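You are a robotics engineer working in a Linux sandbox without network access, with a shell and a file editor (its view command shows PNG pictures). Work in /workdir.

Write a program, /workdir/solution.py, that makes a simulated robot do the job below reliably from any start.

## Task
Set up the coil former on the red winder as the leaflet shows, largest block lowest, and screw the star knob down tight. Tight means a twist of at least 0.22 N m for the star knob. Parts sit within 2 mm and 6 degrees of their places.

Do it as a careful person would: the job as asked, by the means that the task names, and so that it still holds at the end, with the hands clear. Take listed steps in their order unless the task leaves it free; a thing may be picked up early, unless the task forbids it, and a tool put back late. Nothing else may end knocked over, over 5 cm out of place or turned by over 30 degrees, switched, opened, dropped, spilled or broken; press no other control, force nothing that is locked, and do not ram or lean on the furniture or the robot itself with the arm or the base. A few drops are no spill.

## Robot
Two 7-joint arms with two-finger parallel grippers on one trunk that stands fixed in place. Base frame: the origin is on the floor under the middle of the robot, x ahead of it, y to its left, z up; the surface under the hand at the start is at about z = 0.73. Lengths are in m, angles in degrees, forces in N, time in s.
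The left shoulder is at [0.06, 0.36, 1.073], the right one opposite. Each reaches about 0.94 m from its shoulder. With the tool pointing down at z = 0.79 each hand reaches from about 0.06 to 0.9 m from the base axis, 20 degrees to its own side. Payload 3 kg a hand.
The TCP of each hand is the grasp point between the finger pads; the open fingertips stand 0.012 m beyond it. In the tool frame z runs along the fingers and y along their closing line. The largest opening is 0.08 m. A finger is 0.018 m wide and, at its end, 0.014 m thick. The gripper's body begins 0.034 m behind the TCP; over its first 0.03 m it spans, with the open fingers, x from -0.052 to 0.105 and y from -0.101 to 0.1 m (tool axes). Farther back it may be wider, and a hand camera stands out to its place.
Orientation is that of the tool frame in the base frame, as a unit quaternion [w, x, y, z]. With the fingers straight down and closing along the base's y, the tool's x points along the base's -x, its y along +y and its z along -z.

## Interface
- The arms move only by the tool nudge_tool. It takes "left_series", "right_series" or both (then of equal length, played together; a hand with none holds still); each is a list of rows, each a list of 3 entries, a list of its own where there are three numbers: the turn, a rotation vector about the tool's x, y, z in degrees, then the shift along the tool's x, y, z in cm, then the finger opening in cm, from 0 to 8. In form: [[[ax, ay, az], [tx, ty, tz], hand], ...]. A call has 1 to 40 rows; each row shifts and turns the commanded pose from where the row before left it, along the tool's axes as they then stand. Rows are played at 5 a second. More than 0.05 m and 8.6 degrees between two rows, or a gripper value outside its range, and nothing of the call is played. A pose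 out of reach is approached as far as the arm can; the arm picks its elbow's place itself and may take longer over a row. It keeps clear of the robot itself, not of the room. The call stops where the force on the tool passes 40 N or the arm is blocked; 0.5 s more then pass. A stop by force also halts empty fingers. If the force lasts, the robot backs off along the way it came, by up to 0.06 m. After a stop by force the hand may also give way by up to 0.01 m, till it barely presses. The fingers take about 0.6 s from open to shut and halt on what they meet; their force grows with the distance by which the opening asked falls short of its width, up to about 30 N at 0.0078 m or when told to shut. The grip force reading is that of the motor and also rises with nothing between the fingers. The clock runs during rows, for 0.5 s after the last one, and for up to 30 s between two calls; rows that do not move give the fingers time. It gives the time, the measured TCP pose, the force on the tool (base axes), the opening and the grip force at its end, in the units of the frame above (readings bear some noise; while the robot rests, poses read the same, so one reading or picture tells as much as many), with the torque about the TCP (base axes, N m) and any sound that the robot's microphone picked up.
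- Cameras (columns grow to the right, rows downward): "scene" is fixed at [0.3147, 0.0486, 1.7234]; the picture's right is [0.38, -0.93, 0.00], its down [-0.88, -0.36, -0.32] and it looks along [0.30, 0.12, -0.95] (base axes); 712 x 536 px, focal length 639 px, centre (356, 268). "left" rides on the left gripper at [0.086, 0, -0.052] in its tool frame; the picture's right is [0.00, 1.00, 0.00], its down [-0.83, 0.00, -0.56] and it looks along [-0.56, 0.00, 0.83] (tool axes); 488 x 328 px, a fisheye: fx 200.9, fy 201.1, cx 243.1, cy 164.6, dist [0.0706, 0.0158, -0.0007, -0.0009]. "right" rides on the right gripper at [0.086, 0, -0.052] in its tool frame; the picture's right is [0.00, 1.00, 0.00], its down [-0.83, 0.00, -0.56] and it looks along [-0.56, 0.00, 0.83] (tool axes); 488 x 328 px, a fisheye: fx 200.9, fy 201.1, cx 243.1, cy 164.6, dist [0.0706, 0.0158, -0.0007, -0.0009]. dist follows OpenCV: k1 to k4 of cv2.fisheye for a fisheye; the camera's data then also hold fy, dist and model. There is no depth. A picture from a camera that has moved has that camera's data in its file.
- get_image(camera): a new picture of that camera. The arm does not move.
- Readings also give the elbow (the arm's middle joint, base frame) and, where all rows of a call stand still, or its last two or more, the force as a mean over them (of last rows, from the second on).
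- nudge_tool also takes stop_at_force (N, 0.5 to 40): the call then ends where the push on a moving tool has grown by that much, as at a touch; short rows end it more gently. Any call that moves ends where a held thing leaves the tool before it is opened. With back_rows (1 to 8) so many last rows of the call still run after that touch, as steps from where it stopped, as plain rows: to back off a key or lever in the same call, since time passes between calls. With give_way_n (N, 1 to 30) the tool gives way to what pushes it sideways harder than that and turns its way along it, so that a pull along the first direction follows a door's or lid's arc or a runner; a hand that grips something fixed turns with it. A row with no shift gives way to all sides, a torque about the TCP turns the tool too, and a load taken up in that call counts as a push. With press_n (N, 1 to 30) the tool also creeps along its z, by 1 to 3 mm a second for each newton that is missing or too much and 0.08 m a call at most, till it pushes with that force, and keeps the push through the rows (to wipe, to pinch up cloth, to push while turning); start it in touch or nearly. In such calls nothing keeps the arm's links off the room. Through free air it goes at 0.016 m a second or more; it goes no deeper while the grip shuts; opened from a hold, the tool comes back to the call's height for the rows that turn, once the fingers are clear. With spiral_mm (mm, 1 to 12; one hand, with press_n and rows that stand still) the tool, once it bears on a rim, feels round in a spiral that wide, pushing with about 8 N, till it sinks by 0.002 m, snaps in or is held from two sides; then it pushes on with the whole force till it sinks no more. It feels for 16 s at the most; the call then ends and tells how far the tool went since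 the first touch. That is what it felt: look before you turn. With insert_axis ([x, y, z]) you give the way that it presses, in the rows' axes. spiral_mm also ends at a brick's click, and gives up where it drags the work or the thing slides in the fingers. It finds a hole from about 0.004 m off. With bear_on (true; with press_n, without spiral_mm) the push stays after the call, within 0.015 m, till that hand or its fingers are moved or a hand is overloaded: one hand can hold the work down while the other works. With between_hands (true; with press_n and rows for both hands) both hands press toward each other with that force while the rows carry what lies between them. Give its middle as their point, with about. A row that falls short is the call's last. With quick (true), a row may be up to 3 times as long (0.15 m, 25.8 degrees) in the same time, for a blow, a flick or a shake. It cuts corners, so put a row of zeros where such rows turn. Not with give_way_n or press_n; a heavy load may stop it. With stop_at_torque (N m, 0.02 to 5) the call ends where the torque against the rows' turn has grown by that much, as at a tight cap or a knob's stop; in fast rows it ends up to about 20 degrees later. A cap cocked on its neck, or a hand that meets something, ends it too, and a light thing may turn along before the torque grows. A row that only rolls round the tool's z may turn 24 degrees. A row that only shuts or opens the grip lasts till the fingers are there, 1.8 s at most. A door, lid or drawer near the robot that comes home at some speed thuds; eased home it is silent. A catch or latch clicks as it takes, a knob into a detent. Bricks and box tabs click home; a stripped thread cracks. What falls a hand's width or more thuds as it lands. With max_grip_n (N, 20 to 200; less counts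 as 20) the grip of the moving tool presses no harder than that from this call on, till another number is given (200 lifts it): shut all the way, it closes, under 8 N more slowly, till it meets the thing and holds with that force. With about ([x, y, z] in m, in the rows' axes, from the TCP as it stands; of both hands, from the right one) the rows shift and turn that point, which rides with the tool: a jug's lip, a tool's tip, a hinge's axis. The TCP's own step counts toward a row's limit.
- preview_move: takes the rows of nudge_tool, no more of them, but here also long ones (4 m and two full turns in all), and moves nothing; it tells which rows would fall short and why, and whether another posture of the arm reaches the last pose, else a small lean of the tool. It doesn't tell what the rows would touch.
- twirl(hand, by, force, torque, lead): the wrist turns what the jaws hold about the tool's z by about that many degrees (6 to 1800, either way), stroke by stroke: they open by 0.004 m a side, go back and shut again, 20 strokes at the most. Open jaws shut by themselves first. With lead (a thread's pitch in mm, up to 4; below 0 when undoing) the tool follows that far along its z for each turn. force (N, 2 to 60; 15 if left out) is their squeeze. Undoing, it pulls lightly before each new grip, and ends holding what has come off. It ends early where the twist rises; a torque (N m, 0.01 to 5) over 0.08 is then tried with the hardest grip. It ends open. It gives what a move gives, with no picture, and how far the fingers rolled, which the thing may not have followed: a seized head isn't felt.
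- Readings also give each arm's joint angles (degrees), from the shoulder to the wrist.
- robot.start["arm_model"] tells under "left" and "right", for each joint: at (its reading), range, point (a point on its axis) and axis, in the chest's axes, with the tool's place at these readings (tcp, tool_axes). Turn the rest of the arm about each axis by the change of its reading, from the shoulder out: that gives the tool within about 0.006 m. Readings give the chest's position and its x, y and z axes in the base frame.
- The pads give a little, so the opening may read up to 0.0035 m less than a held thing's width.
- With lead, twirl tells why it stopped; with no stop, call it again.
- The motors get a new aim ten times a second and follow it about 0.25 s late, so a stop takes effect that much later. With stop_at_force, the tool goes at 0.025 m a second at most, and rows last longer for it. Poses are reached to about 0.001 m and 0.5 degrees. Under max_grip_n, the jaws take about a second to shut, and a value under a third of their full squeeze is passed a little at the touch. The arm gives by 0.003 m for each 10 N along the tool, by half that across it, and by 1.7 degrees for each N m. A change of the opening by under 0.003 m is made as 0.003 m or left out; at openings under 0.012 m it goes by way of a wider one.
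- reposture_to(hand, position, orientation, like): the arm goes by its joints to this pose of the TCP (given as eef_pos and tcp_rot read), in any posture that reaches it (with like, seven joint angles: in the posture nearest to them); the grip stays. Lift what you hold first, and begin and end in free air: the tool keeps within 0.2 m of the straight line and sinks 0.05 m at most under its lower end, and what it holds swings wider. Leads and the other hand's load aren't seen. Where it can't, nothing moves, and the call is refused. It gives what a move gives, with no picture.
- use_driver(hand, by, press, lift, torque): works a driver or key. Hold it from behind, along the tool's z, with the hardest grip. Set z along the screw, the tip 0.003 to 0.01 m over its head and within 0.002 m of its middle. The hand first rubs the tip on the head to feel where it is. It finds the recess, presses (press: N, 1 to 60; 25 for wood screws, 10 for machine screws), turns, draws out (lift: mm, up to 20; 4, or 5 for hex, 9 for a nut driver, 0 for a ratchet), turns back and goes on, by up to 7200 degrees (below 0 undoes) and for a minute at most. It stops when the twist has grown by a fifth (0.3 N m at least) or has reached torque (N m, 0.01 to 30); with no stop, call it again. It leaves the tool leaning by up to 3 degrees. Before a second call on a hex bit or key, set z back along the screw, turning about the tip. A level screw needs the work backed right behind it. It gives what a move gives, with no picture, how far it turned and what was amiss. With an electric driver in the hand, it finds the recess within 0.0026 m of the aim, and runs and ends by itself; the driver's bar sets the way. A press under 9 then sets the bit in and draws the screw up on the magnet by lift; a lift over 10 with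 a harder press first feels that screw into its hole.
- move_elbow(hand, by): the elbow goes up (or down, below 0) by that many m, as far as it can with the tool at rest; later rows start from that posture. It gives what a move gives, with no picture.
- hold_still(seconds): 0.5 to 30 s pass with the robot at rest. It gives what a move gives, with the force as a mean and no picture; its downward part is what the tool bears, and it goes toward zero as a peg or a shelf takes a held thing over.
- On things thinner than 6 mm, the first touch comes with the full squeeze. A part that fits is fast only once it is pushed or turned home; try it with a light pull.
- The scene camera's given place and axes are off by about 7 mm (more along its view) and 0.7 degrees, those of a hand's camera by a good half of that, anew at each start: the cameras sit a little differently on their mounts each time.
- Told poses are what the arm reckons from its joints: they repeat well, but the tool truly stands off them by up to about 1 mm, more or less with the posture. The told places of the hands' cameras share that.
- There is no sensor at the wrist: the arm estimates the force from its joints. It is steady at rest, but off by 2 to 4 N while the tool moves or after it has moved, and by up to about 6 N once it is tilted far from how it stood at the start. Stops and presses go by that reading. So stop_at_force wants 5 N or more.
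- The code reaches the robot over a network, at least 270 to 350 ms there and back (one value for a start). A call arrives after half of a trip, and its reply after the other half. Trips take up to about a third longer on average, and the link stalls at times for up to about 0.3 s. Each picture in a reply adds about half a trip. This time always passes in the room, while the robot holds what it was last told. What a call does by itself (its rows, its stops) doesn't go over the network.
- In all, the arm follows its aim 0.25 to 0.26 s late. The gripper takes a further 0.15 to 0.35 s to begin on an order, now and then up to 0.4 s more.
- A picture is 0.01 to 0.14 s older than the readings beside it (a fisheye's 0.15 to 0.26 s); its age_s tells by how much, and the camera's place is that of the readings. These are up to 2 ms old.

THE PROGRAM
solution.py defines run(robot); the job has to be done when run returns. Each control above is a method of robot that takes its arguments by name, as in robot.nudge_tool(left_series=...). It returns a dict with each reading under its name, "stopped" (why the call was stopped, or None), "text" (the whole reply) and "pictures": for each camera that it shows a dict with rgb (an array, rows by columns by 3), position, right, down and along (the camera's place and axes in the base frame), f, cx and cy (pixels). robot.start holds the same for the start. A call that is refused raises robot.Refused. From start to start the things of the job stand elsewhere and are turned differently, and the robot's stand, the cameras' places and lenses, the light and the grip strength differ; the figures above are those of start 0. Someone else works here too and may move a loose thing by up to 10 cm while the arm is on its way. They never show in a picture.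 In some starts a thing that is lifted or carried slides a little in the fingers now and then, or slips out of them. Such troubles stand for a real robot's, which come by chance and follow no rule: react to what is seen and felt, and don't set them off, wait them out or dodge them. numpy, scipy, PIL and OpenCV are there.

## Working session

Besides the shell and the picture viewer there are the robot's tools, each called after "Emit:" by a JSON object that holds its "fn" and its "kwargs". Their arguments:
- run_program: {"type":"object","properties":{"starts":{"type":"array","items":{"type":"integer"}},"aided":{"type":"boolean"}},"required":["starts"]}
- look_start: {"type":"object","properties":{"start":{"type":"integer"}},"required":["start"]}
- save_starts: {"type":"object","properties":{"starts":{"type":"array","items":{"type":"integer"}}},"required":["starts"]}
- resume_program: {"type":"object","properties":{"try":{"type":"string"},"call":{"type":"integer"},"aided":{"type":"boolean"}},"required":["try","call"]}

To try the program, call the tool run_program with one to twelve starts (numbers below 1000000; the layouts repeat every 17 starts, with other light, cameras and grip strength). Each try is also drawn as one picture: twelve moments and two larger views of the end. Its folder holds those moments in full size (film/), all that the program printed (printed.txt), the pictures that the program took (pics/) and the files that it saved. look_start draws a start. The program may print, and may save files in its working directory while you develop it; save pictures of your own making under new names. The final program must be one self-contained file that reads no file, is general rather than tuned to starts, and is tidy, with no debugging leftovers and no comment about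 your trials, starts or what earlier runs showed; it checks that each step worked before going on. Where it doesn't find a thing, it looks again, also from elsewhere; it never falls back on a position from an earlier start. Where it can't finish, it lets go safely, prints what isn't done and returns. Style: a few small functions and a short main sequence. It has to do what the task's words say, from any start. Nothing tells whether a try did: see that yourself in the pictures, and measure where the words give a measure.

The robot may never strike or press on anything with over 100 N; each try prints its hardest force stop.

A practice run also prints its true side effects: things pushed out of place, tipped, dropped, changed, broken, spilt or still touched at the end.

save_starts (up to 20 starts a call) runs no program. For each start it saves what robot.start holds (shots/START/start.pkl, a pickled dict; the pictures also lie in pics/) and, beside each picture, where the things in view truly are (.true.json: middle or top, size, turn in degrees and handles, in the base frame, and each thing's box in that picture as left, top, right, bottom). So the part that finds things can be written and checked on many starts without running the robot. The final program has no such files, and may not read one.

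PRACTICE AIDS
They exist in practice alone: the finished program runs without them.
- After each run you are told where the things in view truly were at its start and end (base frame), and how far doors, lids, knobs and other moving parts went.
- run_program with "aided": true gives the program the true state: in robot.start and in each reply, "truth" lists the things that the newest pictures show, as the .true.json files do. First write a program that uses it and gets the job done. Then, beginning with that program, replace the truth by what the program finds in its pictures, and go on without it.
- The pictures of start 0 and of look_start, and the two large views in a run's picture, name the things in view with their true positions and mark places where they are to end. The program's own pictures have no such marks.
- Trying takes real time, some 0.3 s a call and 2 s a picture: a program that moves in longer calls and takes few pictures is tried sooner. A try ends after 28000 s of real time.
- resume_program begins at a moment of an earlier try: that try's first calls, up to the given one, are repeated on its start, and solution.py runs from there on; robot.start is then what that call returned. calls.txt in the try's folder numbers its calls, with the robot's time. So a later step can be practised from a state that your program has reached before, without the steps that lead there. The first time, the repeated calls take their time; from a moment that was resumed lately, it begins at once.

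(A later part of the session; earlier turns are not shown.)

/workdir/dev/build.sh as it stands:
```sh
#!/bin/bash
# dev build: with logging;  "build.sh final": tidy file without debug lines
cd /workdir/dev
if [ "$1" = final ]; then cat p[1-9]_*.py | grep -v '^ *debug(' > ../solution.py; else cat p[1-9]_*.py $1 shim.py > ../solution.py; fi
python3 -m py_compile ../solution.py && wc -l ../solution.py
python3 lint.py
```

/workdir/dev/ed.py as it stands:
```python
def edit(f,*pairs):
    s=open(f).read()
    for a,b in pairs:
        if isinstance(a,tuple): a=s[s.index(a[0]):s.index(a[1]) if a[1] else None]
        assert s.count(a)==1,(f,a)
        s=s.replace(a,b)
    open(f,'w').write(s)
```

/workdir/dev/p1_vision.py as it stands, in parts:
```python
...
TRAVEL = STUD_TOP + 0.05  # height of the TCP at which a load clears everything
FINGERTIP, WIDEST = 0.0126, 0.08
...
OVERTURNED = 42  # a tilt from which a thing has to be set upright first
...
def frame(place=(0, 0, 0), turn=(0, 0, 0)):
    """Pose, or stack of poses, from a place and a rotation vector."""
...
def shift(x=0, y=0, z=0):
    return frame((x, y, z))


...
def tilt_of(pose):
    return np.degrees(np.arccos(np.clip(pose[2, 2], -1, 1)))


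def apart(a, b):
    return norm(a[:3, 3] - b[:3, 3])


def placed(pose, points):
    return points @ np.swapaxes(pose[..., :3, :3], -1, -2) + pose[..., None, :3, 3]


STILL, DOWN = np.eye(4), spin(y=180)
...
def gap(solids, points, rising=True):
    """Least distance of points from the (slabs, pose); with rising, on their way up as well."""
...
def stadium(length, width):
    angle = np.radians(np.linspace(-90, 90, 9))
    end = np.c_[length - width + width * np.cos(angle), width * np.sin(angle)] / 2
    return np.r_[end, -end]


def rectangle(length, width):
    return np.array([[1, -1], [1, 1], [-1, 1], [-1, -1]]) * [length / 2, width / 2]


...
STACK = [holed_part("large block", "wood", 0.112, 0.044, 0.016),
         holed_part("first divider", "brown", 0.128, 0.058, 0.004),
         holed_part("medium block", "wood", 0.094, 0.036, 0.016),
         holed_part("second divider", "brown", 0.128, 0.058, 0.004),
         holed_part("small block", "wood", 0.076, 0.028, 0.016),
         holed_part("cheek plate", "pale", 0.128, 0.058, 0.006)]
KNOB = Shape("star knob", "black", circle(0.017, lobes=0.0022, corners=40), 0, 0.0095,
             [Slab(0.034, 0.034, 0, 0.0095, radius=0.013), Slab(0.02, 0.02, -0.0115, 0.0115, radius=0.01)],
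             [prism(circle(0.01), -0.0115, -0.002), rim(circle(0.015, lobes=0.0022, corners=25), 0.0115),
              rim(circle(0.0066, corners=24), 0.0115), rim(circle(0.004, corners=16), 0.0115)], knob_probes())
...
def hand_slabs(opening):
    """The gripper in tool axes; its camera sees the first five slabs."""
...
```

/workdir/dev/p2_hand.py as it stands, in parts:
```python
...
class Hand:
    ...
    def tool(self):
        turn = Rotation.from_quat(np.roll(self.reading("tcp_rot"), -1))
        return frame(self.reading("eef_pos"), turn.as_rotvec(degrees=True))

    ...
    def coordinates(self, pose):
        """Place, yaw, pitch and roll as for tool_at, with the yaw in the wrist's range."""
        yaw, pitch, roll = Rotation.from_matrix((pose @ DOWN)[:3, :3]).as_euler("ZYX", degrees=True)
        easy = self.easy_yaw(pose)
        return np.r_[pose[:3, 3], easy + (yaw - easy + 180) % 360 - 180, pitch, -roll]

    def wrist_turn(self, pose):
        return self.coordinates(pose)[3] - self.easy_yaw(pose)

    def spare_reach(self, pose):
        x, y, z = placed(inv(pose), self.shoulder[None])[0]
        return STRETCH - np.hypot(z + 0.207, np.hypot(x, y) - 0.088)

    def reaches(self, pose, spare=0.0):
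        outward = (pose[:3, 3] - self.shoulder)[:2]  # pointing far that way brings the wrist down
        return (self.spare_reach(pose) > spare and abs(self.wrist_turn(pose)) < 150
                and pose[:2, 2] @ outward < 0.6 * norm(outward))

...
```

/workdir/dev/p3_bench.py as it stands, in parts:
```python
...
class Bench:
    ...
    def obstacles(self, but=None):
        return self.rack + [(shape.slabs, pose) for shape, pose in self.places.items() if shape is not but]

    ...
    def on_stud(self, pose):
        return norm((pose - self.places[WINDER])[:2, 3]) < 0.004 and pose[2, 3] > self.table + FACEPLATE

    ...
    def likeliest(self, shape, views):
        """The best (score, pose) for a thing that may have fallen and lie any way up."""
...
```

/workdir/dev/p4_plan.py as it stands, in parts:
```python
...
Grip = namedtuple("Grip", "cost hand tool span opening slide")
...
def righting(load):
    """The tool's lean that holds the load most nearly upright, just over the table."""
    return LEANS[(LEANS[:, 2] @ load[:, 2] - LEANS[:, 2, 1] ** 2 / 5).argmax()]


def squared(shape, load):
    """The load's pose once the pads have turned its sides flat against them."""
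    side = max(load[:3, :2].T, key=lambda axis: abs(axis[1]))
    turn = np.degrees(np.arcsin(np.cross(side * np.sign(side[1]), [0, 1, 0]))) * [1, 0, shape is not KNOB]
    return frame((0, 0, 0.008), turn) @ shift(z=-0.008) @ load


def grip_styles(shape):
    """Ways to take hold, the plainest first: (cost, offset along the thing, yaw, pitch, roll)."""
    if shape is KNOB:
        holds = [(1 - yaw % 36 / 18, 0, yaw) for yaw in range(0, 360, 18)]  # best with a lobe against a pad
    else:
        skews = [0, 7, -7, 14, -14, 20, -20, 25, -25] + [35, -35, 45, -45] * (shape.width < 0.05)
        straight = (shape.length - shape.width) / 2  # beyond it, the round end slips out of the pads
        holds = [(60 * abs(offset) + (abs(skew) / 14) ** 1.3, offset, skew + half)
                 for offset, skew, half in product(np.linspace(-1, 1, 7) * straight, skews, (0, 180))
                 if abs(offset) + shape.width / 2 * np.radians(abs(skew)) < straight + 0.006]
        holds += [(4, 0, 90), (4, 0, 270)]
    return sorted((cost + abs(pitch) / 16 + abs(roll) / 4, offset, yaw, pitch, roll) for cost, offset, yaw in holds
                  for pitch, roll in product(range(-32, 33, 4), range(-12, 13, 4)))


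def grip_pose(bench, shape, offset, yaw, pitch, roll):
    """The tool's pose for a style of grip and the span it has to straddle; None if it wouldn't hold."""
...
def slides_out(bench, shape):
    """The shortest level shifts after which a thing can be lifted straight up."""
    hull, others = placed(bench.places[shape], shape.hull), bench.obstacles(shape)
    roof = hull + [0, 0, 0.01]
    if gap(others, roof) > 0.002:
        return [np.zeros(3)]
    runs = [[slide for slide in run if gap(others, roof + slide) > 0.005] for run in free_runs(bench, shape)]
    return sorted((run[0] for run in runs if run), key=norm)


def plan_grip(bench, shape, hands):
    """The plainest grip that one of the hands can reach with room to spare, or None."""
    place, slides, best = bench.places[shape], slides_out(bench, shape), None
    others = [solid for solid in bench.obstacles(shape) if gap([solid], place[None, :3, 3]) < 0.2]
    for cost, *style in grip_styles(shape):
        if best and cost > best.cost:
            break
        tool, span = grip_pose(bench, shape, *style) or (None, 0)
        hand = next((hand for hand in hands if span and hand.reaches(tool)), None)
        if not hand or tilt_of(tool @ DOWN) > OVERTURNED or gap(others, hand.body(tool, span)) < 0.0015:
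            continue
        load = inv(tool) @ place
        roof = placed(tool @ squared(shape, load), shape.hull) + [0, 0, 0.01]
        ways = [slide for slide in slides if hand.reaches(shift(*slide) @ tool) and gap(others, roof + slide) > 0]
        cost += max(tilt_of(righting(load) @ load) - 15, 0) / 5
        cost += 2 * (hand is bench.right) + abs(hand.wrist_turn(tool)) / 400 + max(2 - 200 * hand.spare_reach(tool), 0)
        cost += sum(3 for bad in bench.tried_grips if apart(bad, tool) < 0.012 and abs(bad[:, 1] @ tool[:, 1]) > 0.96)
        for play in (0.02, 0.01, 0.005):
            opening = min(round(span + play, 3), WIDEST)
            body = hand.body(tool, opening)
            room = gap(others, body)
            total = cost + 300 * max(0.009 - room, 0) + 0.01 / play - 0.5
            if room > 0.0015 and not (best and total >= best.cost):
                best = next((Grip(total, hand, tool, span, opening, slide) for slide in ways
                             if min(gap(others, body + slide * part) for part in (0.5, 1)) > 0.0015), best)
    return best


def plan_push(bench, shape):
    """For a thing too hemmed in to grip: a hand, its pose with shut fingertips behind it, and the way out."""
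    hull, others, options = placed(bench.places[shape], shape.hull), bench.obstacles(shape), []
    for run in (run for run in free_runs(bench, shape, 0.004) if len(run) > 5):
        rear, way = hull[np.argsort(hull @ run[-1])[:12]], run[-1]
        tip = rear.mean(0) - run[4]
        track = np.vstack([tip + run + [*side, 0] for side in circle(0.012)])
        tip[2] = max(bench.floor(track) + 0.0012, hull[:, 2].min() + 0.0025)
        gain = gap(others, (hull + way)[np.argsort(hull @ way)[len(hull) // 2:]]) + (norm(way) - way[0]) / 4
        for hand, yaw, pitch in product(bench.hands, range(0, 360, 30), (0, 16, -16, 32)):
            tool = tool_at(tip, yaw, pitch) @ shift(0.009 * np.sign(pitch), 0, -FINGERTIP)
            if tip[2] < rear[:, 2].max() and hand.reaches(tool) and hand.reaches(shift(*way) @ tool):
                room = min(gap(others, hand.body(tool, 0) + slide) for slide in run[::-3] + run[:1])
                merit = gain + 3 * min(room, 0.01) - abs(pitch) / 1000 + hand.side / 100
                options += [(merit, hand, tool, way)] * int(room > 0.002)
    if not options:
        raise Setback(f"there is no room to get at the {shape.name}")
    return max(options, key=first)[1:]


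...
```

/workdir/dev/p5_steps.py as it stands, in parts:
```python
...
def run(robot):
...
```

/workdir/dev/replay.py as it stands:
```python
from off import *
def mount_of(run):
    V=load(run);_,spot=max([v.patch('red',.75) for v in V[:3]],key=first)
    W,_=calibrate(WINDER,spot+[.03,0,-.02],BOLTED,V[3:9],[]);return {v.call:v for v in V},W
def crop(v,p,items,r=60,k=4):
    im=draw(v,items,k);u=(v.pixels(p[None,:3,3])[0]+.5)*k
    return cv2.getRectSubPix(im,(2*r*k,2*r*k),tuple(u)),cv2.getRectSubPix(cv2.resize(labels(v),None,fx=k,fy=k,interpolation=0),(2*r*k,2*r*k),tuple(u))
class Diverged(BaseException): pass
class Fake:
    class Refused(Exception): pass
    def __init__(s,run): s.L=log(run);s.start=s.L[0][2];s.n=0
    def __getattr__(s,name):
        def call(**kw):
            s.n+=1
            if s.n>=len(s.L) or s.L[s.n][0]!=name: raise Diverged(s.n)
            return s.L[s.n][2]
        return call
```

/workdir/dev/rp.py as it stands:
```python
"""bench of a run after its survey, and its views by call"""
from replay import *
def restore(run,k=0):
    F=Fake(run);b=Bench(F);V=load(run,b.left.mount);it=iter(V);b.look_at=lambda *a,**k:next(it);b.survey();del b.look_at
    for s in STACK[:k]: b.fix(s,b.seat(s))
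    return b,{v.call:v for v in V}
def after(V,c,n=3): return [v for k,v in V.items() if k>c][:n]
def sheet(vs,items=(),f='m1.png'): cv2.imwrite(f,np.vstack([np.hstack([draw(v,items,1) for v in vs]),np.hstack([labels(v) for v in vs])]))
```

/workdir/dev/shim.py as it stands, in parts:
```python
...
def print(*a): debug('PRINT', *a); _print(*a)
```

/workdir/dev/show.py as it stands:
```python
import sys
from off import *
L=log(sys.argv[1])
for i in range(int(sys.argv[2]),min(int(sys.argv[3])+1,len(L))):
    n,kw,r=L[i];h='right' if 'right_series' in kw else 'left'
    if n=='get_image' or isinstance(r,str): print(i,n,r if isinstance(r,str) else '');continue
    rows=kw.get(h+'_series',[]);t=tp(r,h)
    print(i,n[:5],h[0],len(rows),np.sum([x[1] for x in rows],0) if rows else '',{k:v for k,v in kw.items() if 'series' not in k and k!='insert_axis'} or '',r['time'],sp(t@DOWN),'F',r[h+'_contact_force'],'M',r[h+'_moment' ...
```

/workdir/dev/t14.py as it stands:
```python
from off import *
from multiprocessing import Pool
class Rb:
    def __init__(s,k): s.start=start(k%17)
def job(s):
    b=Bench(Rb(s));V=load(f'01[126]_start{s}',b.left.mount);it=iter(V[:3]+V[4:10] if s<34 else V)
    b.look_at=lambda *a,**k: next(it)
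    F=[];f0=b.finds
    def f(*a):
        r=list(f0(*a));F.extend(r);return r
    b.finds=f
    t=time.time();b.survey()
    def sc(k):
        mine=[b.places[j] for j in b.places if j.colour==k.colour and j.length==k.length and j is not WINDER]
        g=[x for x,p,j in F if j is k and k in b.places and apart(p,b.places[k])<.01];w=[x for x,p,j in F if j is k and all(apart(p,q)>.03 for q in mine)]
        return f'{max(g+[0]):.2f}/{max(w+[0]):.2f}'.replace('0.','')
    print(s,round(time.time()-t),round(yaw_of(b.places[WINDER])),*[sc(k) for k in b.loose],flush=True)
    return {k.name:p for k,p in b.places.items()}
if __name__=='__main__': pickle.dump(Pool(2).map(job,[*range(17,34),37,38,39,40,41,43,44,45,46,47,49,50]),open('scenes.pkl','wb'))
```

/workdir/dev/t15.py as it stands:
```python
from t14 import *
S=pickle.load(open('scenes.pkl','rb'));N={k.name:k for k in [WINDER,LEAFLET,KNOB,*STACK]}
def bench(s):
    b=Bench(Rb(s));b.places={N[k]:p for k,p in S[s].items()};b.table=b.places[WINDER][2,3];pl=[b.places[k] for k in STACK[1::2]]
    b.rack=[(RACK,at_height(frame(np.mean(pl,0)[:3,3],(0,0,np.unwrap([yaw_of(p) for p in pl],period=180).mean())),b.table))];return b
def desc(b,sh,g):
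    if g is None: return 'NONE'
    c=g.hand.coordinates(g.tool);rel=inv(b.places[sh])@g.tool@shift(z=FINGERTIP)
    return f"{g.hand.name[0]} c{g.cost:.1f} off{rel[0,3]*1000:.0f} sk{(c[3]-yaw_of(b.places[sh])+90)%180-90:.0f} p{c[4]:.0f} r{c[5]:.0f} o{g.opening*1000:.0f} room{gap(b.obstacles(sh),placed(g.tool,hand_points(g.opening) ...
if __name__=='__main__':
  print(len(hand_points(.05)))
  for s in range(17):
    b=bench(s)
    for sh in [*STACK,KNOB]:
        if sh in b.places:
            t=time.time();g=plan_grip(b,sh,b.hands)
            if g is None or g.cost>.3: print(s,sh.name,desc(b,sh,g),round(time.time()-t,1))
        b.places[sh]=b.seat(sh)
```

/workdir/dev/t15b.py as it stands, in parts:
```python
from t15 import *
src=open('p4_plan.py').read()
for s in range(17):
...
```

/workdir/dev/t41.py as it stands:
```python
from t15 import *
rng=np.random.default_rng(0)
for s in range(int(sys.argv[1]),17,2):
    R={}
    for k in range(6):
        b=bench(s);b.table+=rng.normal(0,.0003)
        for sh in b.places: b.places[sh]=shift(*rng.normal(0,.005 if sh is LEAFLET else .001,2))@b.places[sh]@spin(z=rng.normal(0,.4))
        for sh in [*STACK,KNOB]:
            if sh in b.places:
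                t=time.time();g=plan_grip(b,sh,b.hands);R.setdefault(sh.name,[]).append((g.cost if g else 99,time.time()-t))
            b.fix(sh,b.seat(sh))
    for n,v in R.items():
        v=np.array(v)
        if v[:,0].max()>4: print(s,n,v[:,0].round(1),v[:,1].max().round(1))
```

```bash
cd /workdir/dev; python3 show.py 025_start57 24 31 | cut -c1-260; cat > top.py <<'EOF'
from t15 import *
def top(b,sh,g,f='m1.png',extra=(),sc=3000):
    c=b.places[sh][:2,3];img=np.full((800,800,3),255,np.uint8)
    def px(p): return np.int32(np.c_[400-(p[:,1]-c[1])*sc,400-(p[:,0]-c[0])*sc])
    def slabs(sl,pose,col):
        for s in sl:
            o=(stadium(s.length,s.width) if s.radius*2>=s.width-1e-6 else rectangle(s.length,s.width))+[s.x,s.y]
            cv2.polylines(img,[px(placed(pose,np.c_[o,np.full(len(o),s.high)]))],True,col,1)
    for sl,pose in b.obstacles(sh): slabs(sl,pose,(0,0,0))
    slabs(sh.slabs,b.places[sh],(0,150,0))
    if g:
        slabs(hand_slabs(g.opening)[:5],g.tool,(255,0,0))
        sq=g.tool@squared(sh,inv(g.tool)@b.places[sh]);slabs(sh.slabs,sq,(0,0,255));slabs(sh.slabs,shift(*g.slide)@sq,(150,150,255))
    for p in extra: slabs(sh.slabs,p,(255,0,255))
    cv2.imwrite(f,img);return img
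if __name__=='__main__':
    I=[]
    for s in (6,1):
        b=bench(s);sh=STACK[0];g=plan_grip(b,sh,b.hands);print(desc(b,sh,g));I.append(top(b,sh,g,extra=[frame((.7289,.0006,.738),(0,0,-44.3))]))
    cv2.imwrite('m1.png',np.hstack(I))
EOF
python3 top.py
```

```text
24 get_image 
25 nudge l 13 [-0.16  0.33  3.  ] {'stop_at_force': 8} 72.0 [742.7 -24.  748.7] yaw 142.4 tilt 5.8 F [-0.1, 0.5, 2.6] M [-0.16, 0.04, 0.0] 0.0799 
26 nudge l 4 [0. 0. 0.]  74.0 [743.4 -24.7 749.1] yaw 142.1 tilt 6.1 F [3.8, -1.8, 1.8] M [-0.18, 0.07, -0.32] 0.047 
27 nudge l 2 [ 1.91 -1.61  0.16] {'stop_at_force': 12} 75.5 [752.2 -22.2 749.1] yaw 143.2 tilt 6.4 F [13.8, -2.8, 0.6] M [-0.09, 0.17, 0.21] 0.0451 stopped in row 1 (left hand): the force on the tool changed 
28 nudge l 13 [  1.36  -1.42 -17.62]  78.5 [751.9 -22.2 749.6] yaw 144.3 tilt 7.0 F [10.4, -6.6, -2.2] M [-0.04, -0.15, 0.29] 0.0449 stopped in row 3 (left hand): the force on the tool passed i
29 nudge l 13 [  1.36  -1.66 -17.61]  81.6 [752.1 -21.8 750.3] yaw 145.1 tilt 7.9 F [10.5, -5.3, -0.8] M [-0.01, -0.02, 0.2] 0.0449 stopped in row 3 (left hand): the force on the tool passed i
30 nudge l 13 [  1.38  -2.03 -17.63]  84.5 [752.  -21.5 750.6] yaw 145.3 tilt 8.6 F [7.7, -2.9, -0.2] M [-0.13, -0.08, -0.08] 0.0449 stopped in row 3 (left hand): the force on the tool passed i
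31 nudge l 4 [0. 0. 0.]  87.3 [752.1 -21.4 750.6] yaw 145.3 tilt 8.5 F [1.0, 0.2, 0.2] M [-0.13, 0.02, -0.08] 0.0648 
l c5.3 off21 sk35 p4 r0 o80 room9 sl[24.  8.]
l c6.7 off-11 sk35 p8 r-0 o80 room2 sl[0. 0.]
```

View /workdir/dev/m1.png

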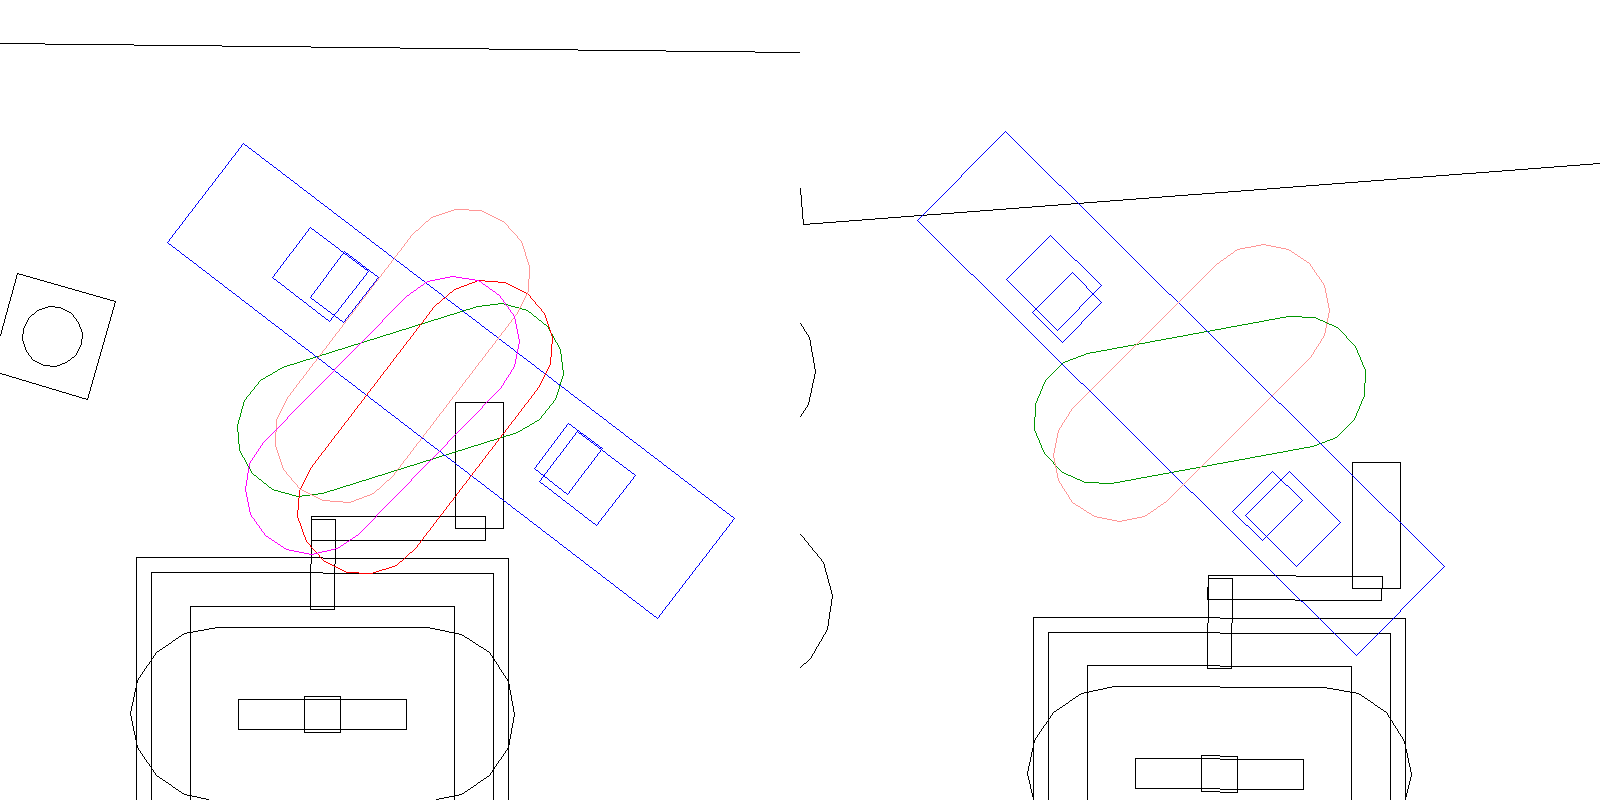

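```bash
cd /workdir/dev; cat > e.py <<'EOF'
from ed import edit
edit('p4_plan.py',
(('def plan_grip(','def plan_push('),'''def way_out(hand, tool, hull, others, slides):
    """The first of the slides that frees a gripped hull and that the shut fingers can make, or None."""
    body, roof = hand.body(tool, round(np.ptp(hull[:, 1]), 3)), placed(tool, hull) + [0, 0, 0.01]
    for slide in slides:
        if (all(gap(others, body + slide * part) > 0.0015 for part in (0, 0.5, 1))
                and gap(others, roof + slide) > 0 and hand.reaches(shift(*slide) @ tool)):
            return slide


def plan_grip(bench, shape, hands):
    """The plainest grip that one of the hands can reach with room to spare, or None."""
    place, slides, best = bench.places[shape], slides_out(bench, shape), None
    others = [solid for solid in bench.obstacles(shape) if gap([solid], place[None, :3, 3]) < 0.2]
    for cost, *style in grip_styles(shape):
        if best and cost > best.cost:
            break
        tool, span = grip_pose(bench, shape, *style) or (None, 0)
        hand = next((hand for hand in hands if span and hand.reaches(tool)), None)
        if not hand or tilt_of(tool @ DOWN) > OVERTURNED or gap(others, hand.body(tool, span)) < 0.0015:
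            continue
        load = inv(tool) @ place
        slide = way_out(hand, tool, placed(squared(shape, load), shape.hull), others, slides)
        cost += max(tilt_of(righting(load) @ load) - 15, 0) / 5
        cost += 2 * (hand is bench.right) + abs(hand.wrist_turn(tool)) / 400 + max(2 - 200 * hand.spare_reach(tool), 0)
        cost += sum(3 for bad in bench.tried_grips if apart(bad, tool) < 0.012 and abs(bad[:, 1] @ tool[:, 1]) > 0.96)
        for play in (0.02, 0.01, 0.005):
            opening = min(round(span + play, 3), WIDEST)
            room = gap(others, hand.body(tool, opening))
            total = cost + 300 * max(0.009 - room, 0) + 0.01 / play - 0.5
            if slide is not None and room > 0.0015 and not (best and total >= best.cost):
                best = Grip(total, hand, tool, span, opening, slide)
    return best


'''))
EOF
python3 e.py; ./build.sh; python3 t15.py > a.txt;  grep -E ' c([3-9]|2\.[5-9]|[0-9][0-9])|NONE' a.txt; python3 top.py
```

```text
1214 ../solution.py
unused [] long []
1 large block l c6.7 off-11 sk35 p8 r-0 o80 room2 sl[0. 0.] 5.9
1 first divider l c2.7 off0 sk0 p-0 r-0 o68 room2 sl[0. 0.] 4.4
1 small block l c7.4 off0 sk-90 p-28 r0 o80 room4 sl[0. 0.] 9.2
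2 medium block r c4.8 off19 sk7 p-16 r0 o58 room8 sl[ -5. -55.] 4.6
2 cheek plate l c4.2 off1 sk-20 p20 r-4 o80 room8 sl[0. 0.] 2.8
3 medium block l c4.7 off10 sk7 p32 r-0 o60 room5 sl[0. 0.] 1.6
3 cheek plate l c4.5 off1 sk-20 p20 r-4 o80 room12 sl[0. 0.] 1.0
6 large block l c7.2 off18 sk45 p8 r0 o80 room8 sl[25.  1.] 7.3
8 cheek plate l c5.9 off1 sk-20 p20 r-4 o80 room12 sl[0. 0.] 1.6
10 cheek plate l c3.2 off1 sk-14 p16 r-4 o80 room12 sl[0. 0.] 0.7
11 large block l c3.1 off11 sk-20 p12 r0 o75 room9 sl[0. 0.] 1.4
12 first divider l c3.3 off0 sk0 p-0 r-0 o63 room3 sl[0. 0.] 5.9
12 medium block l c2.5 off0 sk-14 p24 r-0 o64 room13 sl[0. 0.] 0.9
13 medium block l c2.5 off19 sk7 p12 r-0 o58 room11 sl[0. 0.] 0.8
15 small block r c2.7 off-0 sk-0 p-8 r-0 o48 room19 sl[0. 0.] 1.1
15 cheek plate l c2.6 off0 sk0 p-0 r-4 o78 room4 sl[0. 0.] 1.3
l c7.2 off18 sk45 p8 r0 o80 room8 sl[25.  1.]
l c6.7 off-11 sk35 p8 r-0 o80 room2 sl[0. 0.]
```

```bash
cd /workdir/dev; grep -h -m2 " grip " ../runs/0{11,12,16}_start{23,40}/debug.txt 2>/dev/null; cat > t43.py <<'EOF'
from top import *
b=bench(6);sh=STACK[0];place=b.places[sh];slides=slides_out(b,sh);print(np.round(np.array(slides)[:,:2]*1000).tolist());others=b.obstacles(sh)
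n=0
for cost,*st in grip_styles(sh):
    if cost>7.5: break
    g=grip_pose(b,sh,*st)
    if not g: continue
    tool,span=g
    for hand in b.hands:
        r=gap(others,hand.body(tool,span+.005))
        if r>0.001 and hand.spare_reach(tool)>-.01:
            w=way_out(hand,tool,placed(squared(sh,inv(tool)@place),sh.hull),others,slides)
            n+=1
            if n<40: print(hand.name[0],round(cost,1),np.round(st,3),span,round(r*1000),round(hand.spare_reach(tool)*1000),round(hand.wrist_turn(tool)),w if w is None else (w*1000).round())
h,t,w=plan_push(b,sh);print(h.name,h.coordinates(t),w)
EOF
python3 t43.py
```

```text
19 grip right 5.92 [0.746 -0.036 0.749 122 -0 -0] 0.067 [0.025 0 0]
34 grip right 5.95 [0.746 -0.037 0.749 122 -0 -0] 0.067 [0.024 -0.007 0]
[[25.0, 1.0], [21.0, 13.0], [17.0, 18.0], [24.0, -5.0], [24.0, 8.0], [14.0, 27.0], [27.0, -14.0], [8.0, 34.0], [-2.0, 40.0], [33.0, -30.0], [-14.0, 43.0], [38.0, -59.0]]
l 3.0 [ 0.03 14.    0.    0.  ] 0.047 3 -3 17 None
r 3.0 [ 0.03 14.    0.    0.  ] 0.047 3 31 -129 None
l 3.0 [  0.03 194.     0.     0.  ] 0.047 3 -3 -163 None
r 3.0 [  0.03 194.     0.     0.  ] 0.047 3 31 51 None
l 3.3 [ 0.03 14.   -4.    0.  ] 0.047 1 9 17 None
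r 3.3 [ 0.03 14.   -4.    0.  ] 0.047 1 32 -129 None
r 3.3 [ 0.03 14.    4.    0.  ] 0.047 3 29 -129 None
r 3.3 [  0.03 194.    -4.     0.  ] 0.047 3 29 51 None
l 3.3 [  0.03 194.     4.     0.  ] 0.047 1 9 -163 None
r 3.3 [  0.03 194.     4.     0.  ] 0.047 1 32 51 None
r 3.5 [ 0.03 14.    8.    0.  ] 0.047 3 27 -128 None
r 3.5 [  0.03 194.    -8.     0.  ] 0.047 3 27 52 None
r 3.8 [ 0.03 14.   12.    0.  ] 0.047 3 24 -128 None
r 3.8 [  0.03 194.   -12.     0.  ] 0.047 3 24 52 None
l 4.0 [ 0.03 14.    0.   -4.  ] 0.048 3 3 17 None
r 4.0 [ 0.03 14.    0.   -4.  ] 0.048 3 44 -129 None
r 4.0 [ 0.03 14.    0.    4.  ] 0.048 2 16 -129 None
r 4.0 [ 0.03 14.   16.    0.  ] 0.047 3 21 -128 None
r 4.0 [  0.03 194.   -16.     0.  ] 0.047 3 21 52 None
r 4.0 [  0.03 194.     0.    -4.  ] 0.048 2 16 51 None
l 4.0 [  0.03 194.     0.     4.  ] 0.048 3 3 -163 None
r 4.0 [  0.03 194.     0.     4.  ] 0.048 3 44 51 None
l 4.3 [ 0.03 14.   -4.   -4.  ] 0.048 2 15 17 None
r 4.3 [ 0.03 14.   -4.   -4.  ] 0.048 2 45 -129 None
l 4.3 [ 0.03 14.    4.   -4.  ] 0.048 3 -10 17 None
r 4.3 [ 0.03 14.    4.   -4.  ] 0.048 3 42 -129 None
r 4.3 [ 0.03 14.    4.    4.  ] 0.048 3 15 -129 None
r 4.3 [ 0.03 14.   20.    0.  ] 0.047 3 18 -128 None
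r 4.3 [  0.03 194.   -20.     0.  ] 0.047 3 18 52 None
r 4.3 [  0.03 194.    -4.    -4.  ] 0.048 3 15 51 None
l 4.3 [  0.03 194.    -4.     4.  ] 0.048 3 -10 -163 None
r 4.3 [  0.03 194.    -4.     4.  ] 0.048 3 42 51 None
l 4.3 [  0.03 194.     4.     4.  ] 0.048 2 15 -163 None
r 4.3 [  0.03 194.     4.     4.  ] 0.048 2 45 51 None
l 4.5 [ 0.03 14.   -8.   -4.  ] 0.048 1 26 17 None
r 4.5 [ 0.03 14.   -8.   -4.  ] 0.048 1 46 -129 None
r 4.5 [ 0.03 14.    8.   -4.  ] 0.047 3 41 -128 None
r 4.5 [ 0.03 14.    8.    4.  ] 0.048 3 12 -129 None
r 4.5 [ 0.03 14.   24.    0.  ] 0.048 3 13 -128 None
left [   0.76    0.05    0.74 -180.     -0.     -0.  ] [-0.04 -0.02  0.  ]
```

```bash
cd /workdir/dev; cat > e.py <<'EOF'
from ed import edit
edit('p4_plan.py',
("return sorted((run[0] for run in runs if run), key=norm)","return sorted((slide for run in runs for slide in run[:3:2]), key=norm)"),
("and gap(others, roof + slide) > 0 and","and gap(others, roof + slide) > 0.001 and"))
EOF
python3 e.py; ./build.sh; python3 top.py; (python3 t41.py 0 > a.txt & python3 t41.py 1 > b.txt; wait; cat a.txt b.txt)
```

```text
1214 ../solution.py
unused [] long []
l c7.2 off18 sk45 p8 r0 o80 room8 sl[25.  1.]
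l c6.7 off-11 sk35 p8 r-0 o80 room2 sl[0. 0.]
2 medium block [4.6 4.7 4.6 4.6 4.6 4.9] 5.0
2 cheek plate [2.8 4.7 4.5 4.6 6.2 2.9] 4.0
6 large block [5.3 6.5 6.3 6.5 5.2 6.8] 9.2
8 cheek plate [6.1 5.9 5.9 5.7 5.9 5.7] 1.8
12 first divider [3.3 3.2 4.5 3.2 2.6 3.4] 5.9
1 large block [8.4 8.1 8.4 8.6 6.1 6.5] 7.5
1 small block [7.4 7.6 7.8 7.3 7.2 7.2] 11.3
3 medium block [4.3 4.8 4.7 4.2 3.9 4.4] 2.0
3 cheek plate [4.3 4.3 4.3 4.3 4.4 4.4] 1.1
```

```bash
cd /workdir/dev; python3 t43.py | head -12; cat > t44.py <<'EOF'
from top import *
b=bench(6);sh=STACK[0];place=b.places[sh];slides=slides_out(b,sh);others=b.obstacles(sh)
tool,span=grip_pose(b,sh,.034,194,0,0);hand=b.right
hull=placed(squared(sh,inv(tool)@place),sh.hull);body=hand.body(tool,.044);roof=placed(tool,hull)+[0,0,.01]
for s in slides: print((s*1000).round(),[round(gap(others,body+s*p)*1000,1) for p in (0,.5,1)],round(gap(others,roof+s)*1000,1),hand.spare_reach(shift(*s)@tool).round(3))
top(b,sh,Grip(0,hand,tool,span,.067,slides[0]))
EOF
python3 t44.py
```

```text
[[25.0, 1.0], [21.0, 13.0], [17.0, 18.0], [24.0, -5.0], [24.0, 8.0], [14.0, 27.0], [27.0, -14.0], [35.0, 2.0], [24.0, 26.0], [34.0, -8.0], [33.0, 11.0], [29.0, 19.0], [8.0, 34.0], [18.0, 36.0], [36.0, -18.0], [-2.0, 40.0], [33.0, -30.0], [10.0, 44.0], [-14.0, 43.0], [-2.0, 50.0], [41.0, -37.0], [38.0, -59.0], [43.0, -67.0]]
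l 3.0 [ 0.03 14.    0.    0.  ] 0.047 3 -3 17 None
r 3.0 [ 0.03 14.    0.    0.  ] 0.047 3 31 -129 None
l 3.0 [  0.03 194.     0.     0.  ] 0.047 3 -3 -163 None
r 3.0 [  0.03 194.     0.     0.  ] 0.047 3 31 51 None
l 3.3 [ 0.03 14.   -4.    0.  ] 0.047 1 9 17 None
r 3.3 [ 0.03 14.   -4.    0.  ] 0.047 1 32 -129 None
r 3.3 [ 0.03 14.    4.    0.  ] 0.047 3 29 -129 None
r 3.3 [  0.03 194.    -4.     0.  ] 0.047 3 29 51 None
l 3.3 [  0.03 194.     4.     0.  ] 0.047 1 9 -163 None
r 3.3 [  0.03 194.     4.     0.  ] 0.047 1 32 51 None
r 3.5 [ 0.03 14.    8.    0.  ] 0.047 3 27 -128 None
[25.  1.  0.] [np.float64(0.5), np.float64(1.2), np.float64(5.8)] 2.4 0.008
[21. 13.  0.] [np.float64(0.5), np.float64(-4.4), np.float64(-3.3)] 5.2 0.006
[17. 18.  0.] [np.float64(0.5), np.float64(-6.5), np.float64(-7.5)] 4.2 0.008
[24. -5. -0.] [np.float64(0.5), np.float64(3.4), np.float64(10.3)] -0.3 0.011
[24.  8.  0.] [np.float64(0.5), np.float64(-2.0), np.float64(0.9)] 5.0 0.006
[14. 27.  0.] [np.float64(0.5), np.float64(-7.4), np.float64(-6.3)] 5.9 0.007
[ 27. -14.  -0.] [np.float64(0.5), np.float64(7.7), np.float64(8.3)] -2.4 0.012
[35.  2.  0.] [np.float64(0.5), np.float64(2.7), np.float64(1.2)] 10.8 -0.001
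[24. 26.  0.] [np.float64(0.5), np.float64(-7.0), np.float64(-5.6)] 13.8 -0.001
[34. -8. -0.] [np.float64(0.5), np.float64(5.9), np.float64(1.8)] 5.5 0.003
[33. 11.  0.] [np.float64(0.5), np.float64(-0.3), np.float64(2.7)] 14.1 -0.003
[29. 19.  0.] [np.float64(0.5), np.float64(-3.5), np.float64(-4.5)] 15.1 -0.003
[ 8. 34.  0.] [np.float64(0.5), np.float64(-7.6), np.float64(-7.5)] 5.7 0.009
[18. 36.  0.] [np.float64(0.5), np.float64(-7.5), np.float64(-6.7)] 14.8 -0.001
[ 36. -18.  -0.] [np.float64(0.5), np.float64(11.3), np.float64(0.5)] 1.4 0.006
[-2. 40.  0.] [np.float64(0.5), np.float64(-7.5), np.float64(-7.5)] 4.2 0.015
[ 33. -30.  -0.] [np.float64(0.5), np.float64(16.6), np.float64(2.4)] -4.6 0.013
[10. 44.  0.] [np.float64(0.5), np.float64(-7.5), np.float64(-4.3)] 14.8 0.003
[-14.  43.   0.] [np.float64(0.5), np.float64(-7.8), np.float64(-13.0)] -1.9 0.024
[-2. 50.  0.] [np.float64(0.5), np.float64(-7.1), np.float64(-11.2)] 3.7 0.011
[ 41. -37.  -0.] [np.float64(0.5), np.float64(13.8), np.float64(-4.2)] -3.1 0.009
[ 38. -59.  -0.] [np.float64(0.5), np.float64(14.9), np.float64(-1.9)] -7.1 0.019
[ 43. -67.  -0.] [np.float64(0.5), np.float64(12.5), np.float64(-6.7)] 0.1 0.017
```

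View /workdir/dev/m1.png

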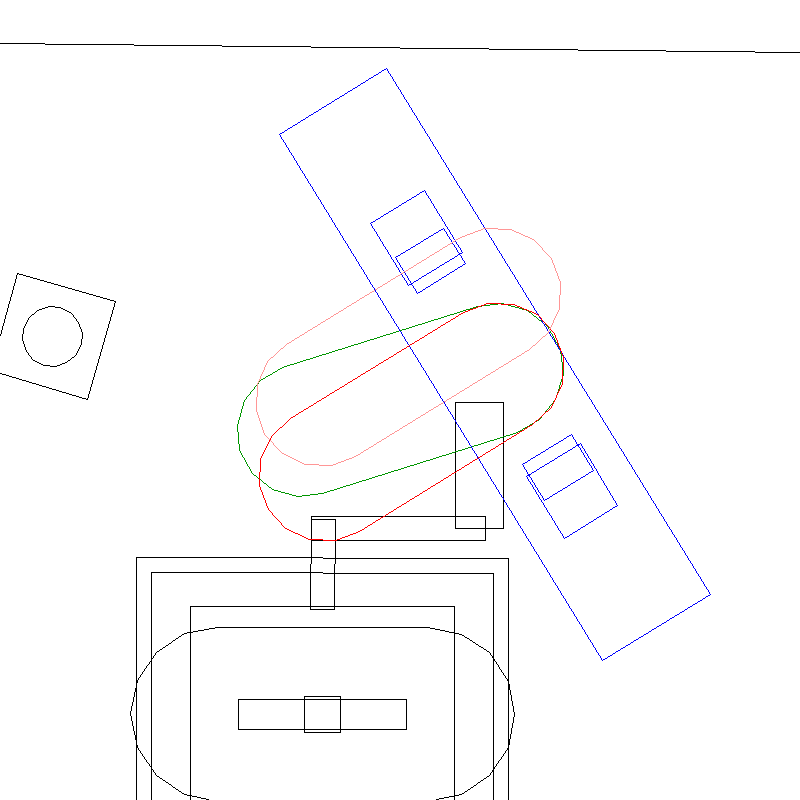

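```bash
cd /workdir/dev; cat > e.py <<'EOF'
from ed import edit
edit('p4_plan.py',
("> 0.0015 for part in (0, 0.5, 1))","> 0.001 for part in (0.5, 1))"),
('''        slide = way_out(hand, tool, placed(squared(shape, load), shape.hull), others, slides)
''','''        gripped = placed(squared(shape, load), shape.hull)
        slide = way_out(hand, tool, gripped, others, slides)
        cost += 500 * max(-gap(others, placed(tool, gripped), rising=False), 0)
'''))
EOF
python3 e.py; ./build.sh; python3 top.py; sed -i 's/R.setdefault(sh.name,\[\]).append/g and g.cost>5 and print(s,sh.name,desc(b,sh,g));R.setdefault(sh.name,[]).append/' t41.py; (python3 t41.py 0 > a.txt & python3 t41.py 1 > b.txt; wait; cat a.txt b.txt)
```

```text
1216 ../solution.py
unused [] long []
l c7.2 off18 sk45 p8 r0 o80 room8 sl[25.  1.]
l c6.7 off-11 sk35 p8 r-0 o80 room2 sl[0. 0.]
2 cheek plate l c6.2 off-23 sk25 p-28 r0 o80 room6 sl[0. 0.]
2 medium block [4.6 4.7 4.6 4.6 4.6 4.9] 4.2
2 cheek plate [2.8 4.7 4.5 4.8 6.2 2.9] 3.7
6 large block r c5.3 off34 sk14 p-0 r0 o67 room8 sl[25.  1.]
6 large block l c6.5 off18 sk45 p4 r0 o80 room11 sl[29. 19.]
6 large block r c6.0 off34 sk14 p4 r0 o67 room7 sl[35.  2.]
6 large block l c6.5 off18 sk45 p4 r0 o80 room10 sl[29. 19.]
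6 large block r c5.2 off34 sk14 p-0 r0 o67 room9 sl[25.  1.]
6 large block l c6.8 off18 sk45 p8 r0 o80 room9 sl[24. -5.]
6 large block [5.3 6.5 6.  6.5 5.2 6.8] 7.5
8 cheek plate l c6.9 off1 sk-20 p20 r-4 o80 room10 sl[0. 0.]
8 cheek plate l c6.7 off1 sk-20 p20 r-4 o80 room11 sl[0. 0.]
8 cheek plate l c6.6 off1 sk-20 p20 r-4 o80 room11 sl[0. 0.]
8 cheek plate l c6.4 off1 sk-20 p20 r-4 o80 room12 sl[0. 0.]
8 cheek plate l c6.7 off1 sk-20 p20 r-4 o80 room12 sl[0. 0.]
8 cheek plate l c6.5 off1 sk-20 p20 r-4 o80 room12 sl[0. 0.]
8 cheek plate [6.9 6.7 6.6 6.4 6.7 6.5] 1.7
12 first divider [3.3 3.2 4.5 3.2 2.6 3.4] 5.9
1 large block l c8.4 off-18 sk-45 p8 r-0 o80 room3 sl[0. 0.]
1 small block l c7.4 off0 sk-90 p-28 r0 o80 room4 sl[0. 0.]
1 large block l c8.1 off-18 sk-45 p4 r-0 o80 room3 sl[0. 0.]
1 small block l c7.8 off0 sk-90 p-28 r0 o80 room3 sl[0. 0.]
1 large block l c8.4 off-18 sk-45 p8 r-0 o80 room3 sl[0. 0.]
1 small block l c7.9 off0 sk-90 p-28 r0 o80 room3 sl[0. 0.]
1 large block l c8.6 off-18 sk-45 p8 r-0 o80 room2 sl[0. 0.]
1 small block l c7.3 off0 sk-90 p-28 r0 o80 room4 sl[0. 0.]
1 large block l c6.1 off-11 sk35 p4 r-0 o80 room3 sl[0. 0.]
1 small block l c7.2 off0 sk-90 p-28 r0 o80 room5 sl[0. 0.]
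1 large block l c6.5 off-11 sk35 p4 r-0 o80 room2 sl[0. 0.]
1 small block l c7.2 off0 sk-90 p-28 r0 o80 room5 sl[0. 0.]
1 large block [8.4 8.1 8.4 8.6 6.1 6.5] 6.7
1 small block [7.4 7.8 7.9 7.3 7.2 7.2] 9.3
3 medium block [4.3 4.8 4.7 4.2 3.9 4.4] 1.7
3 cheek plate [4.9 4.3 4.4 4.6 5.  4.6] 1.3
5 star knob [3.5 4.1 1.6 2.5 2.4 2.1] 1.3
15 cheek plate [4.1 2.7 1.1 3.2 3.3 1.9] 3.3
```

```bash
cd /workdir/dev; grep -n -A40 "threaded" ../runs/025_start57/debug.txt | tail -32 | cut -c1-170; cat > t45.py <<'EOF'
from rp import *
b,V=restore('025_start57',6)
b.places.pop(KNOB,None)
ks=[k for k in V if k>222];print(ks)
for i in range(0,12):
    vs=[V[k] for k in ks[i:i+3]]
    if abs(vs[0].tool[2,3]-b.table-TRAVEL-.02)<.003 and apart(vs[0].tool,vs[2].tool)<.02:
        t=time.time();s,p=b.likeliest(KNOB,vs);print(ks[i],round(s,2),p[:3,3].round(4),round(tilt_of(p)),b.on_stud(p),round(time.time()-t,1))
EOF
python3 t45.py
```

```text
64-185 confirm star knob 0.832 (754.7 110.7 741.9 y-126.4 t0.1)
65-185 grip left 0.109 [0.754 0.111 0.752 -108 0.062 -0.037] 0.055 [0 0 0]
66-187 PRINT Trying again: the star knob has been moved.
67-194 likeliest star knob 0.911 (820.5 98.2 741.5 y-130.9 t0.0)
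68-194 grip left 0.648 [0.819 0.1 0.752 -4.91 -8.02 0.013] 0.055 [0 0 0]
69-196 confirm star knob 0.833 (820.4 98.5 741.5 y-131.0 t0.0)
70-196 grip left 0.647 [0.819 0.1 0.752 -4.96 -8.01 0.015] 0.055 [0 0 0]
71-203 load 0.644 (-0.5 0.1 -11.1 y-125.6 t7.5) was (-0.3 -1.5 -10.6 y-125.7 t8.3) 0.035
72-203 rest [0.63 0.44 0.755 -4.95 -7 -0] (630.9 440.1 743.6 y-130.7 t0.8)
73-208 grip left 0.00835 [0.631 0.439 0.752 -40.5 -0 -0] 0.055 [0 0 0]
74-210 confirm star knob 0.862 (631.3 440.4 741.5 y-131.6 t0.0)
75-210 grip left 0.0114 [0.631 0.439 0.752 -41.6 -0.01 -0.001] 0.055 [0 0 0]
76-218 load 0.778 (-1.2 0.1 -12.1 y-89.7 t0.7) was (-0.6 2.0 -11.1 y-90.2 t0.2) 0.035
77-220 load 0.725 (-0.8 0.5 -11.6 y-90.2 t0.7) was (-1.2 0.1 -12.1 y-89.7 t0.7) 0.035
78-222    t=592.4 nudge_tool: stopped in row 5 (left hand): it sank and bears again, or is held from two sides; the commanded pose is now th 
79:222 threaded 5.11 short 0 entry 12 (0.1 -0.4 -6.9 y0.5 t0.3) [0.0, 0.0, 0.0]
80-225    t=773.4 twirl: the twist at the wrist rose to the torque asked for 
81-225 twirl 2 (630.2 19.4 887.9 y152.5 t179.4) 381
82-231 seat star knob 0.741 (0.4 -0.7 -1.9 y7.7 t0.2)
83-234    t=802.9 twirl: the twist at the wrist rose to the torque asked for 
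84-234 twirl 0 (629.7 19.9 884.4 y112.6 t179.9) 0
85-240 seat star knob 0.503 (-0.1 -0.8 -1.0 y41.7 t0.3)
86-246 likeliest star knob 0.496 (433.1 -268.7 876.2 y-137.3 t11.2)
87-252 likeliest star knob 0.52 (277.1 -579.4 778.5 y-120.0 t8.9)
88-258 likeliest star knob 0.403 (257.7 451.5 758.0 y-64.0 t45.4)
89-264 likeliest star knob 0.433 (264.5 684.5 750.5 y-62.5 t89.8)
90-270 likeliest star knob 0.466 (371.1 -108.4 900.5 y179.1 t39.6)
91-276 likeliest star knob 0.521 (1175.1 -268.2 743.1 y-9.6 t85.5)
92-282 likeliest star knob 0.557 (253.9 669.8 741.5 y-129.0 t0.0)
93-288 likeliest star knob 0.318 (260.9 -278.5 828.3 y-124.8 t45.4)
94-288 PRINT Not done: the star knob is nowhere to be seen. Not on the winder: star knob.
95-289 PRINT calls 289 real 1241 cpu 158
[229, 231, 238, 240, 242, 244, 246, 248, 250, 252, 254, 256, 258, 260, 262, 264, 266, 268, 270, 272, 274, 276, 278, 280, 282, 284, 286, 288]
242 0.72 [0.63 0.02 0.87] 1 True 8.3
244 0.73 [0.63 0.02 0.87] 0 True 7.9
246 0.73 [0.63 0.02 0.87] 0 True 7.9
248 0.73 [0.63 0.02 0.87] 0 True 8.6
254 0.4 [0.26 0.45 0.76] 45 False 9.2
```

```bash
cd /workdir/dev; cat > e.py <<'EOF'
from ed import edit
edit('p4_plan.py',
('''        cost += 500 * max(-gap(others, placed(tool, gripped), rising=False), 0)
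''',''),
('''        gripped = placed(squared(shape, load), shape.hull)
        slide = way_out(hand, tool, gripped, others, slides)
''','''        slide = way_out(hand, tool, placed(squared(shape, load), shape.hull), others, slides)
        cost += 3 * (gap(others, placed(tool @ squared(shape, load), shape.hull * [1, 1, 0.3]), rising=False) < -0.001)
'''),
(('''        holds = [(60 * abs(offset)''','''        holds += [(4, 0, 90)'''),'''        ends = straight - np.maximum(shape.width / 2 * np.radians(np.abs(skews)) - 0.006, 0)
        holds = [(60 * abs(offset) + (abs(skew) / 14) ** 1.3, offset, skew + half)
                 for skew, end in zip(skews, ends) for offset, half in product(np.linspace(-end, end, 7), (0, 180))]
'''))
EOF
python3 e.py; ./build.sh; python3 top.py; (python3 t41.py 0 > a.txt & python3 t41.py 1 > b.txt; wait; cat a.txt b.txt)
```

```text
1215 ../solution.py
unused [] long []
r c5.8 off31 sk20 p-0 r0 o70 room9 sl[34. -8.]
l c6.7 off-8 sk35 p4 r-0 o79 room2 sl[0. 0.]
2 cheek plate l c6.1 off-19 sk25 p-28 r0 o80 room5 sl[0. 0.]
2 medium block [4.6 4.7 4.6 4.6 4.6 4.9] 4.5
2 cheek plate [2.8 4.6 4.5 4.6 6.1 2.9] 4.4
6 large block r c5.3 off34 sk14 p-0 r0 o67 room8 sl[25.  1.]
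6 large block l c6.5 off18 sk45 p4 r0 o80 room11 sl[29. 19.]
6 large block r c5.9 off31 sk20 p4 r0 o70 room9 sl[35.  2.]
6 large block l c6.5 off18 sk45 p4 r0 o80 room10 sl[29. 19.]
6 large block r c5.2 off34 sk14 p-0 r0 o67 room9 sl[25.  1.]
6 large block r c5.7 off31 sk20 p-0 r0 o70 room9 sl[30.  1.]
6 large block [5.3 6.5 5.9 6.5 5.2 5.7] 10.7
8 cheek plate l c6.1 off1 sk-20 p20 r-4 o80 room10 sl[0. 0.]
8 cheek plate l c5.9 off1 sk-20 p20 r-4 o80 room11 sl[0. 0.]
8 cheek plate l c5.9 off1 sk-20 p20 r-4 o80 room11 sl[0. 0.]
8 cheek plate l c5.7 off1 sk-20 p20 r-4 o80 room12 sl[0. 0.]
8 cheek plate l c5.9 off1 sk-20 p20 r-4 o80 room12 sl[0. 0.]
8 cheek plate l c5.7 off1 sk-20 p20 r-4 o80 room12 sl[0. 0.]
8 cheek plate [6.1 5.9 5.9 5.7 5.9 5.7] 2.0
12 first divider [3.3 3.2 4.5 3.2 2.6 3.4] 6.4
1 large block l c8.4 off-18 sk-45 p8 r-0 o80 room3 sl[0. 0.]
1 small block l c7.4 off0 sk-90 p-28 r0 o80 room4 sl[0. 0.]
1 large block l c6.2 off-8 sk35 p4 r-0 o80 room2 sl[0. 0.]
1 small block l c7.6 off0 sk-90 p-28 r0 o80 room3 sl[0. 0.]
1 large block l c8.4 off-18 sk-45 p8 r-0 o80 room3 sl[0. 0.]
1 small block l c7.8 off0 sk-90 p-28 r0 o80 room3 sl[0. 0.]
1 large block l c8.6 off-18 sk-45 p8 r-0 o80 room2 sl[0. 0.]
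1 small block l c7.3 off0 sk-90 p-28 r0 o80 room4 sl[0. 0.]
1 large block l c6.3 off-8 sk35 p4 r-0 o80 room2 sl[0. 0.]
1 small block l c7.2 off0 sk-90 p-28 r0 o80 room5 sl[0. 0.]
1 large block l c7.0 off-9 sk35 p-0 r4 o80 room2 sl[0. 0.]
1 small block l c7.2 off0 sk-90 p-28 r0 o80 room5 sl[0. 0.]
1 large block [8.4 6.2 8.4 8.6 6.3 7. ] 8.4
1 small block [7.4 7.6 7.8 7.3 7.2 7.2] 11.0
3 medium block [4.3 4.8 4.7 4.2 3.9 4.4] 2.0
3 cheek plate [4.3 4.3 4.3 4.3 4.4 4.4] 1.1
```

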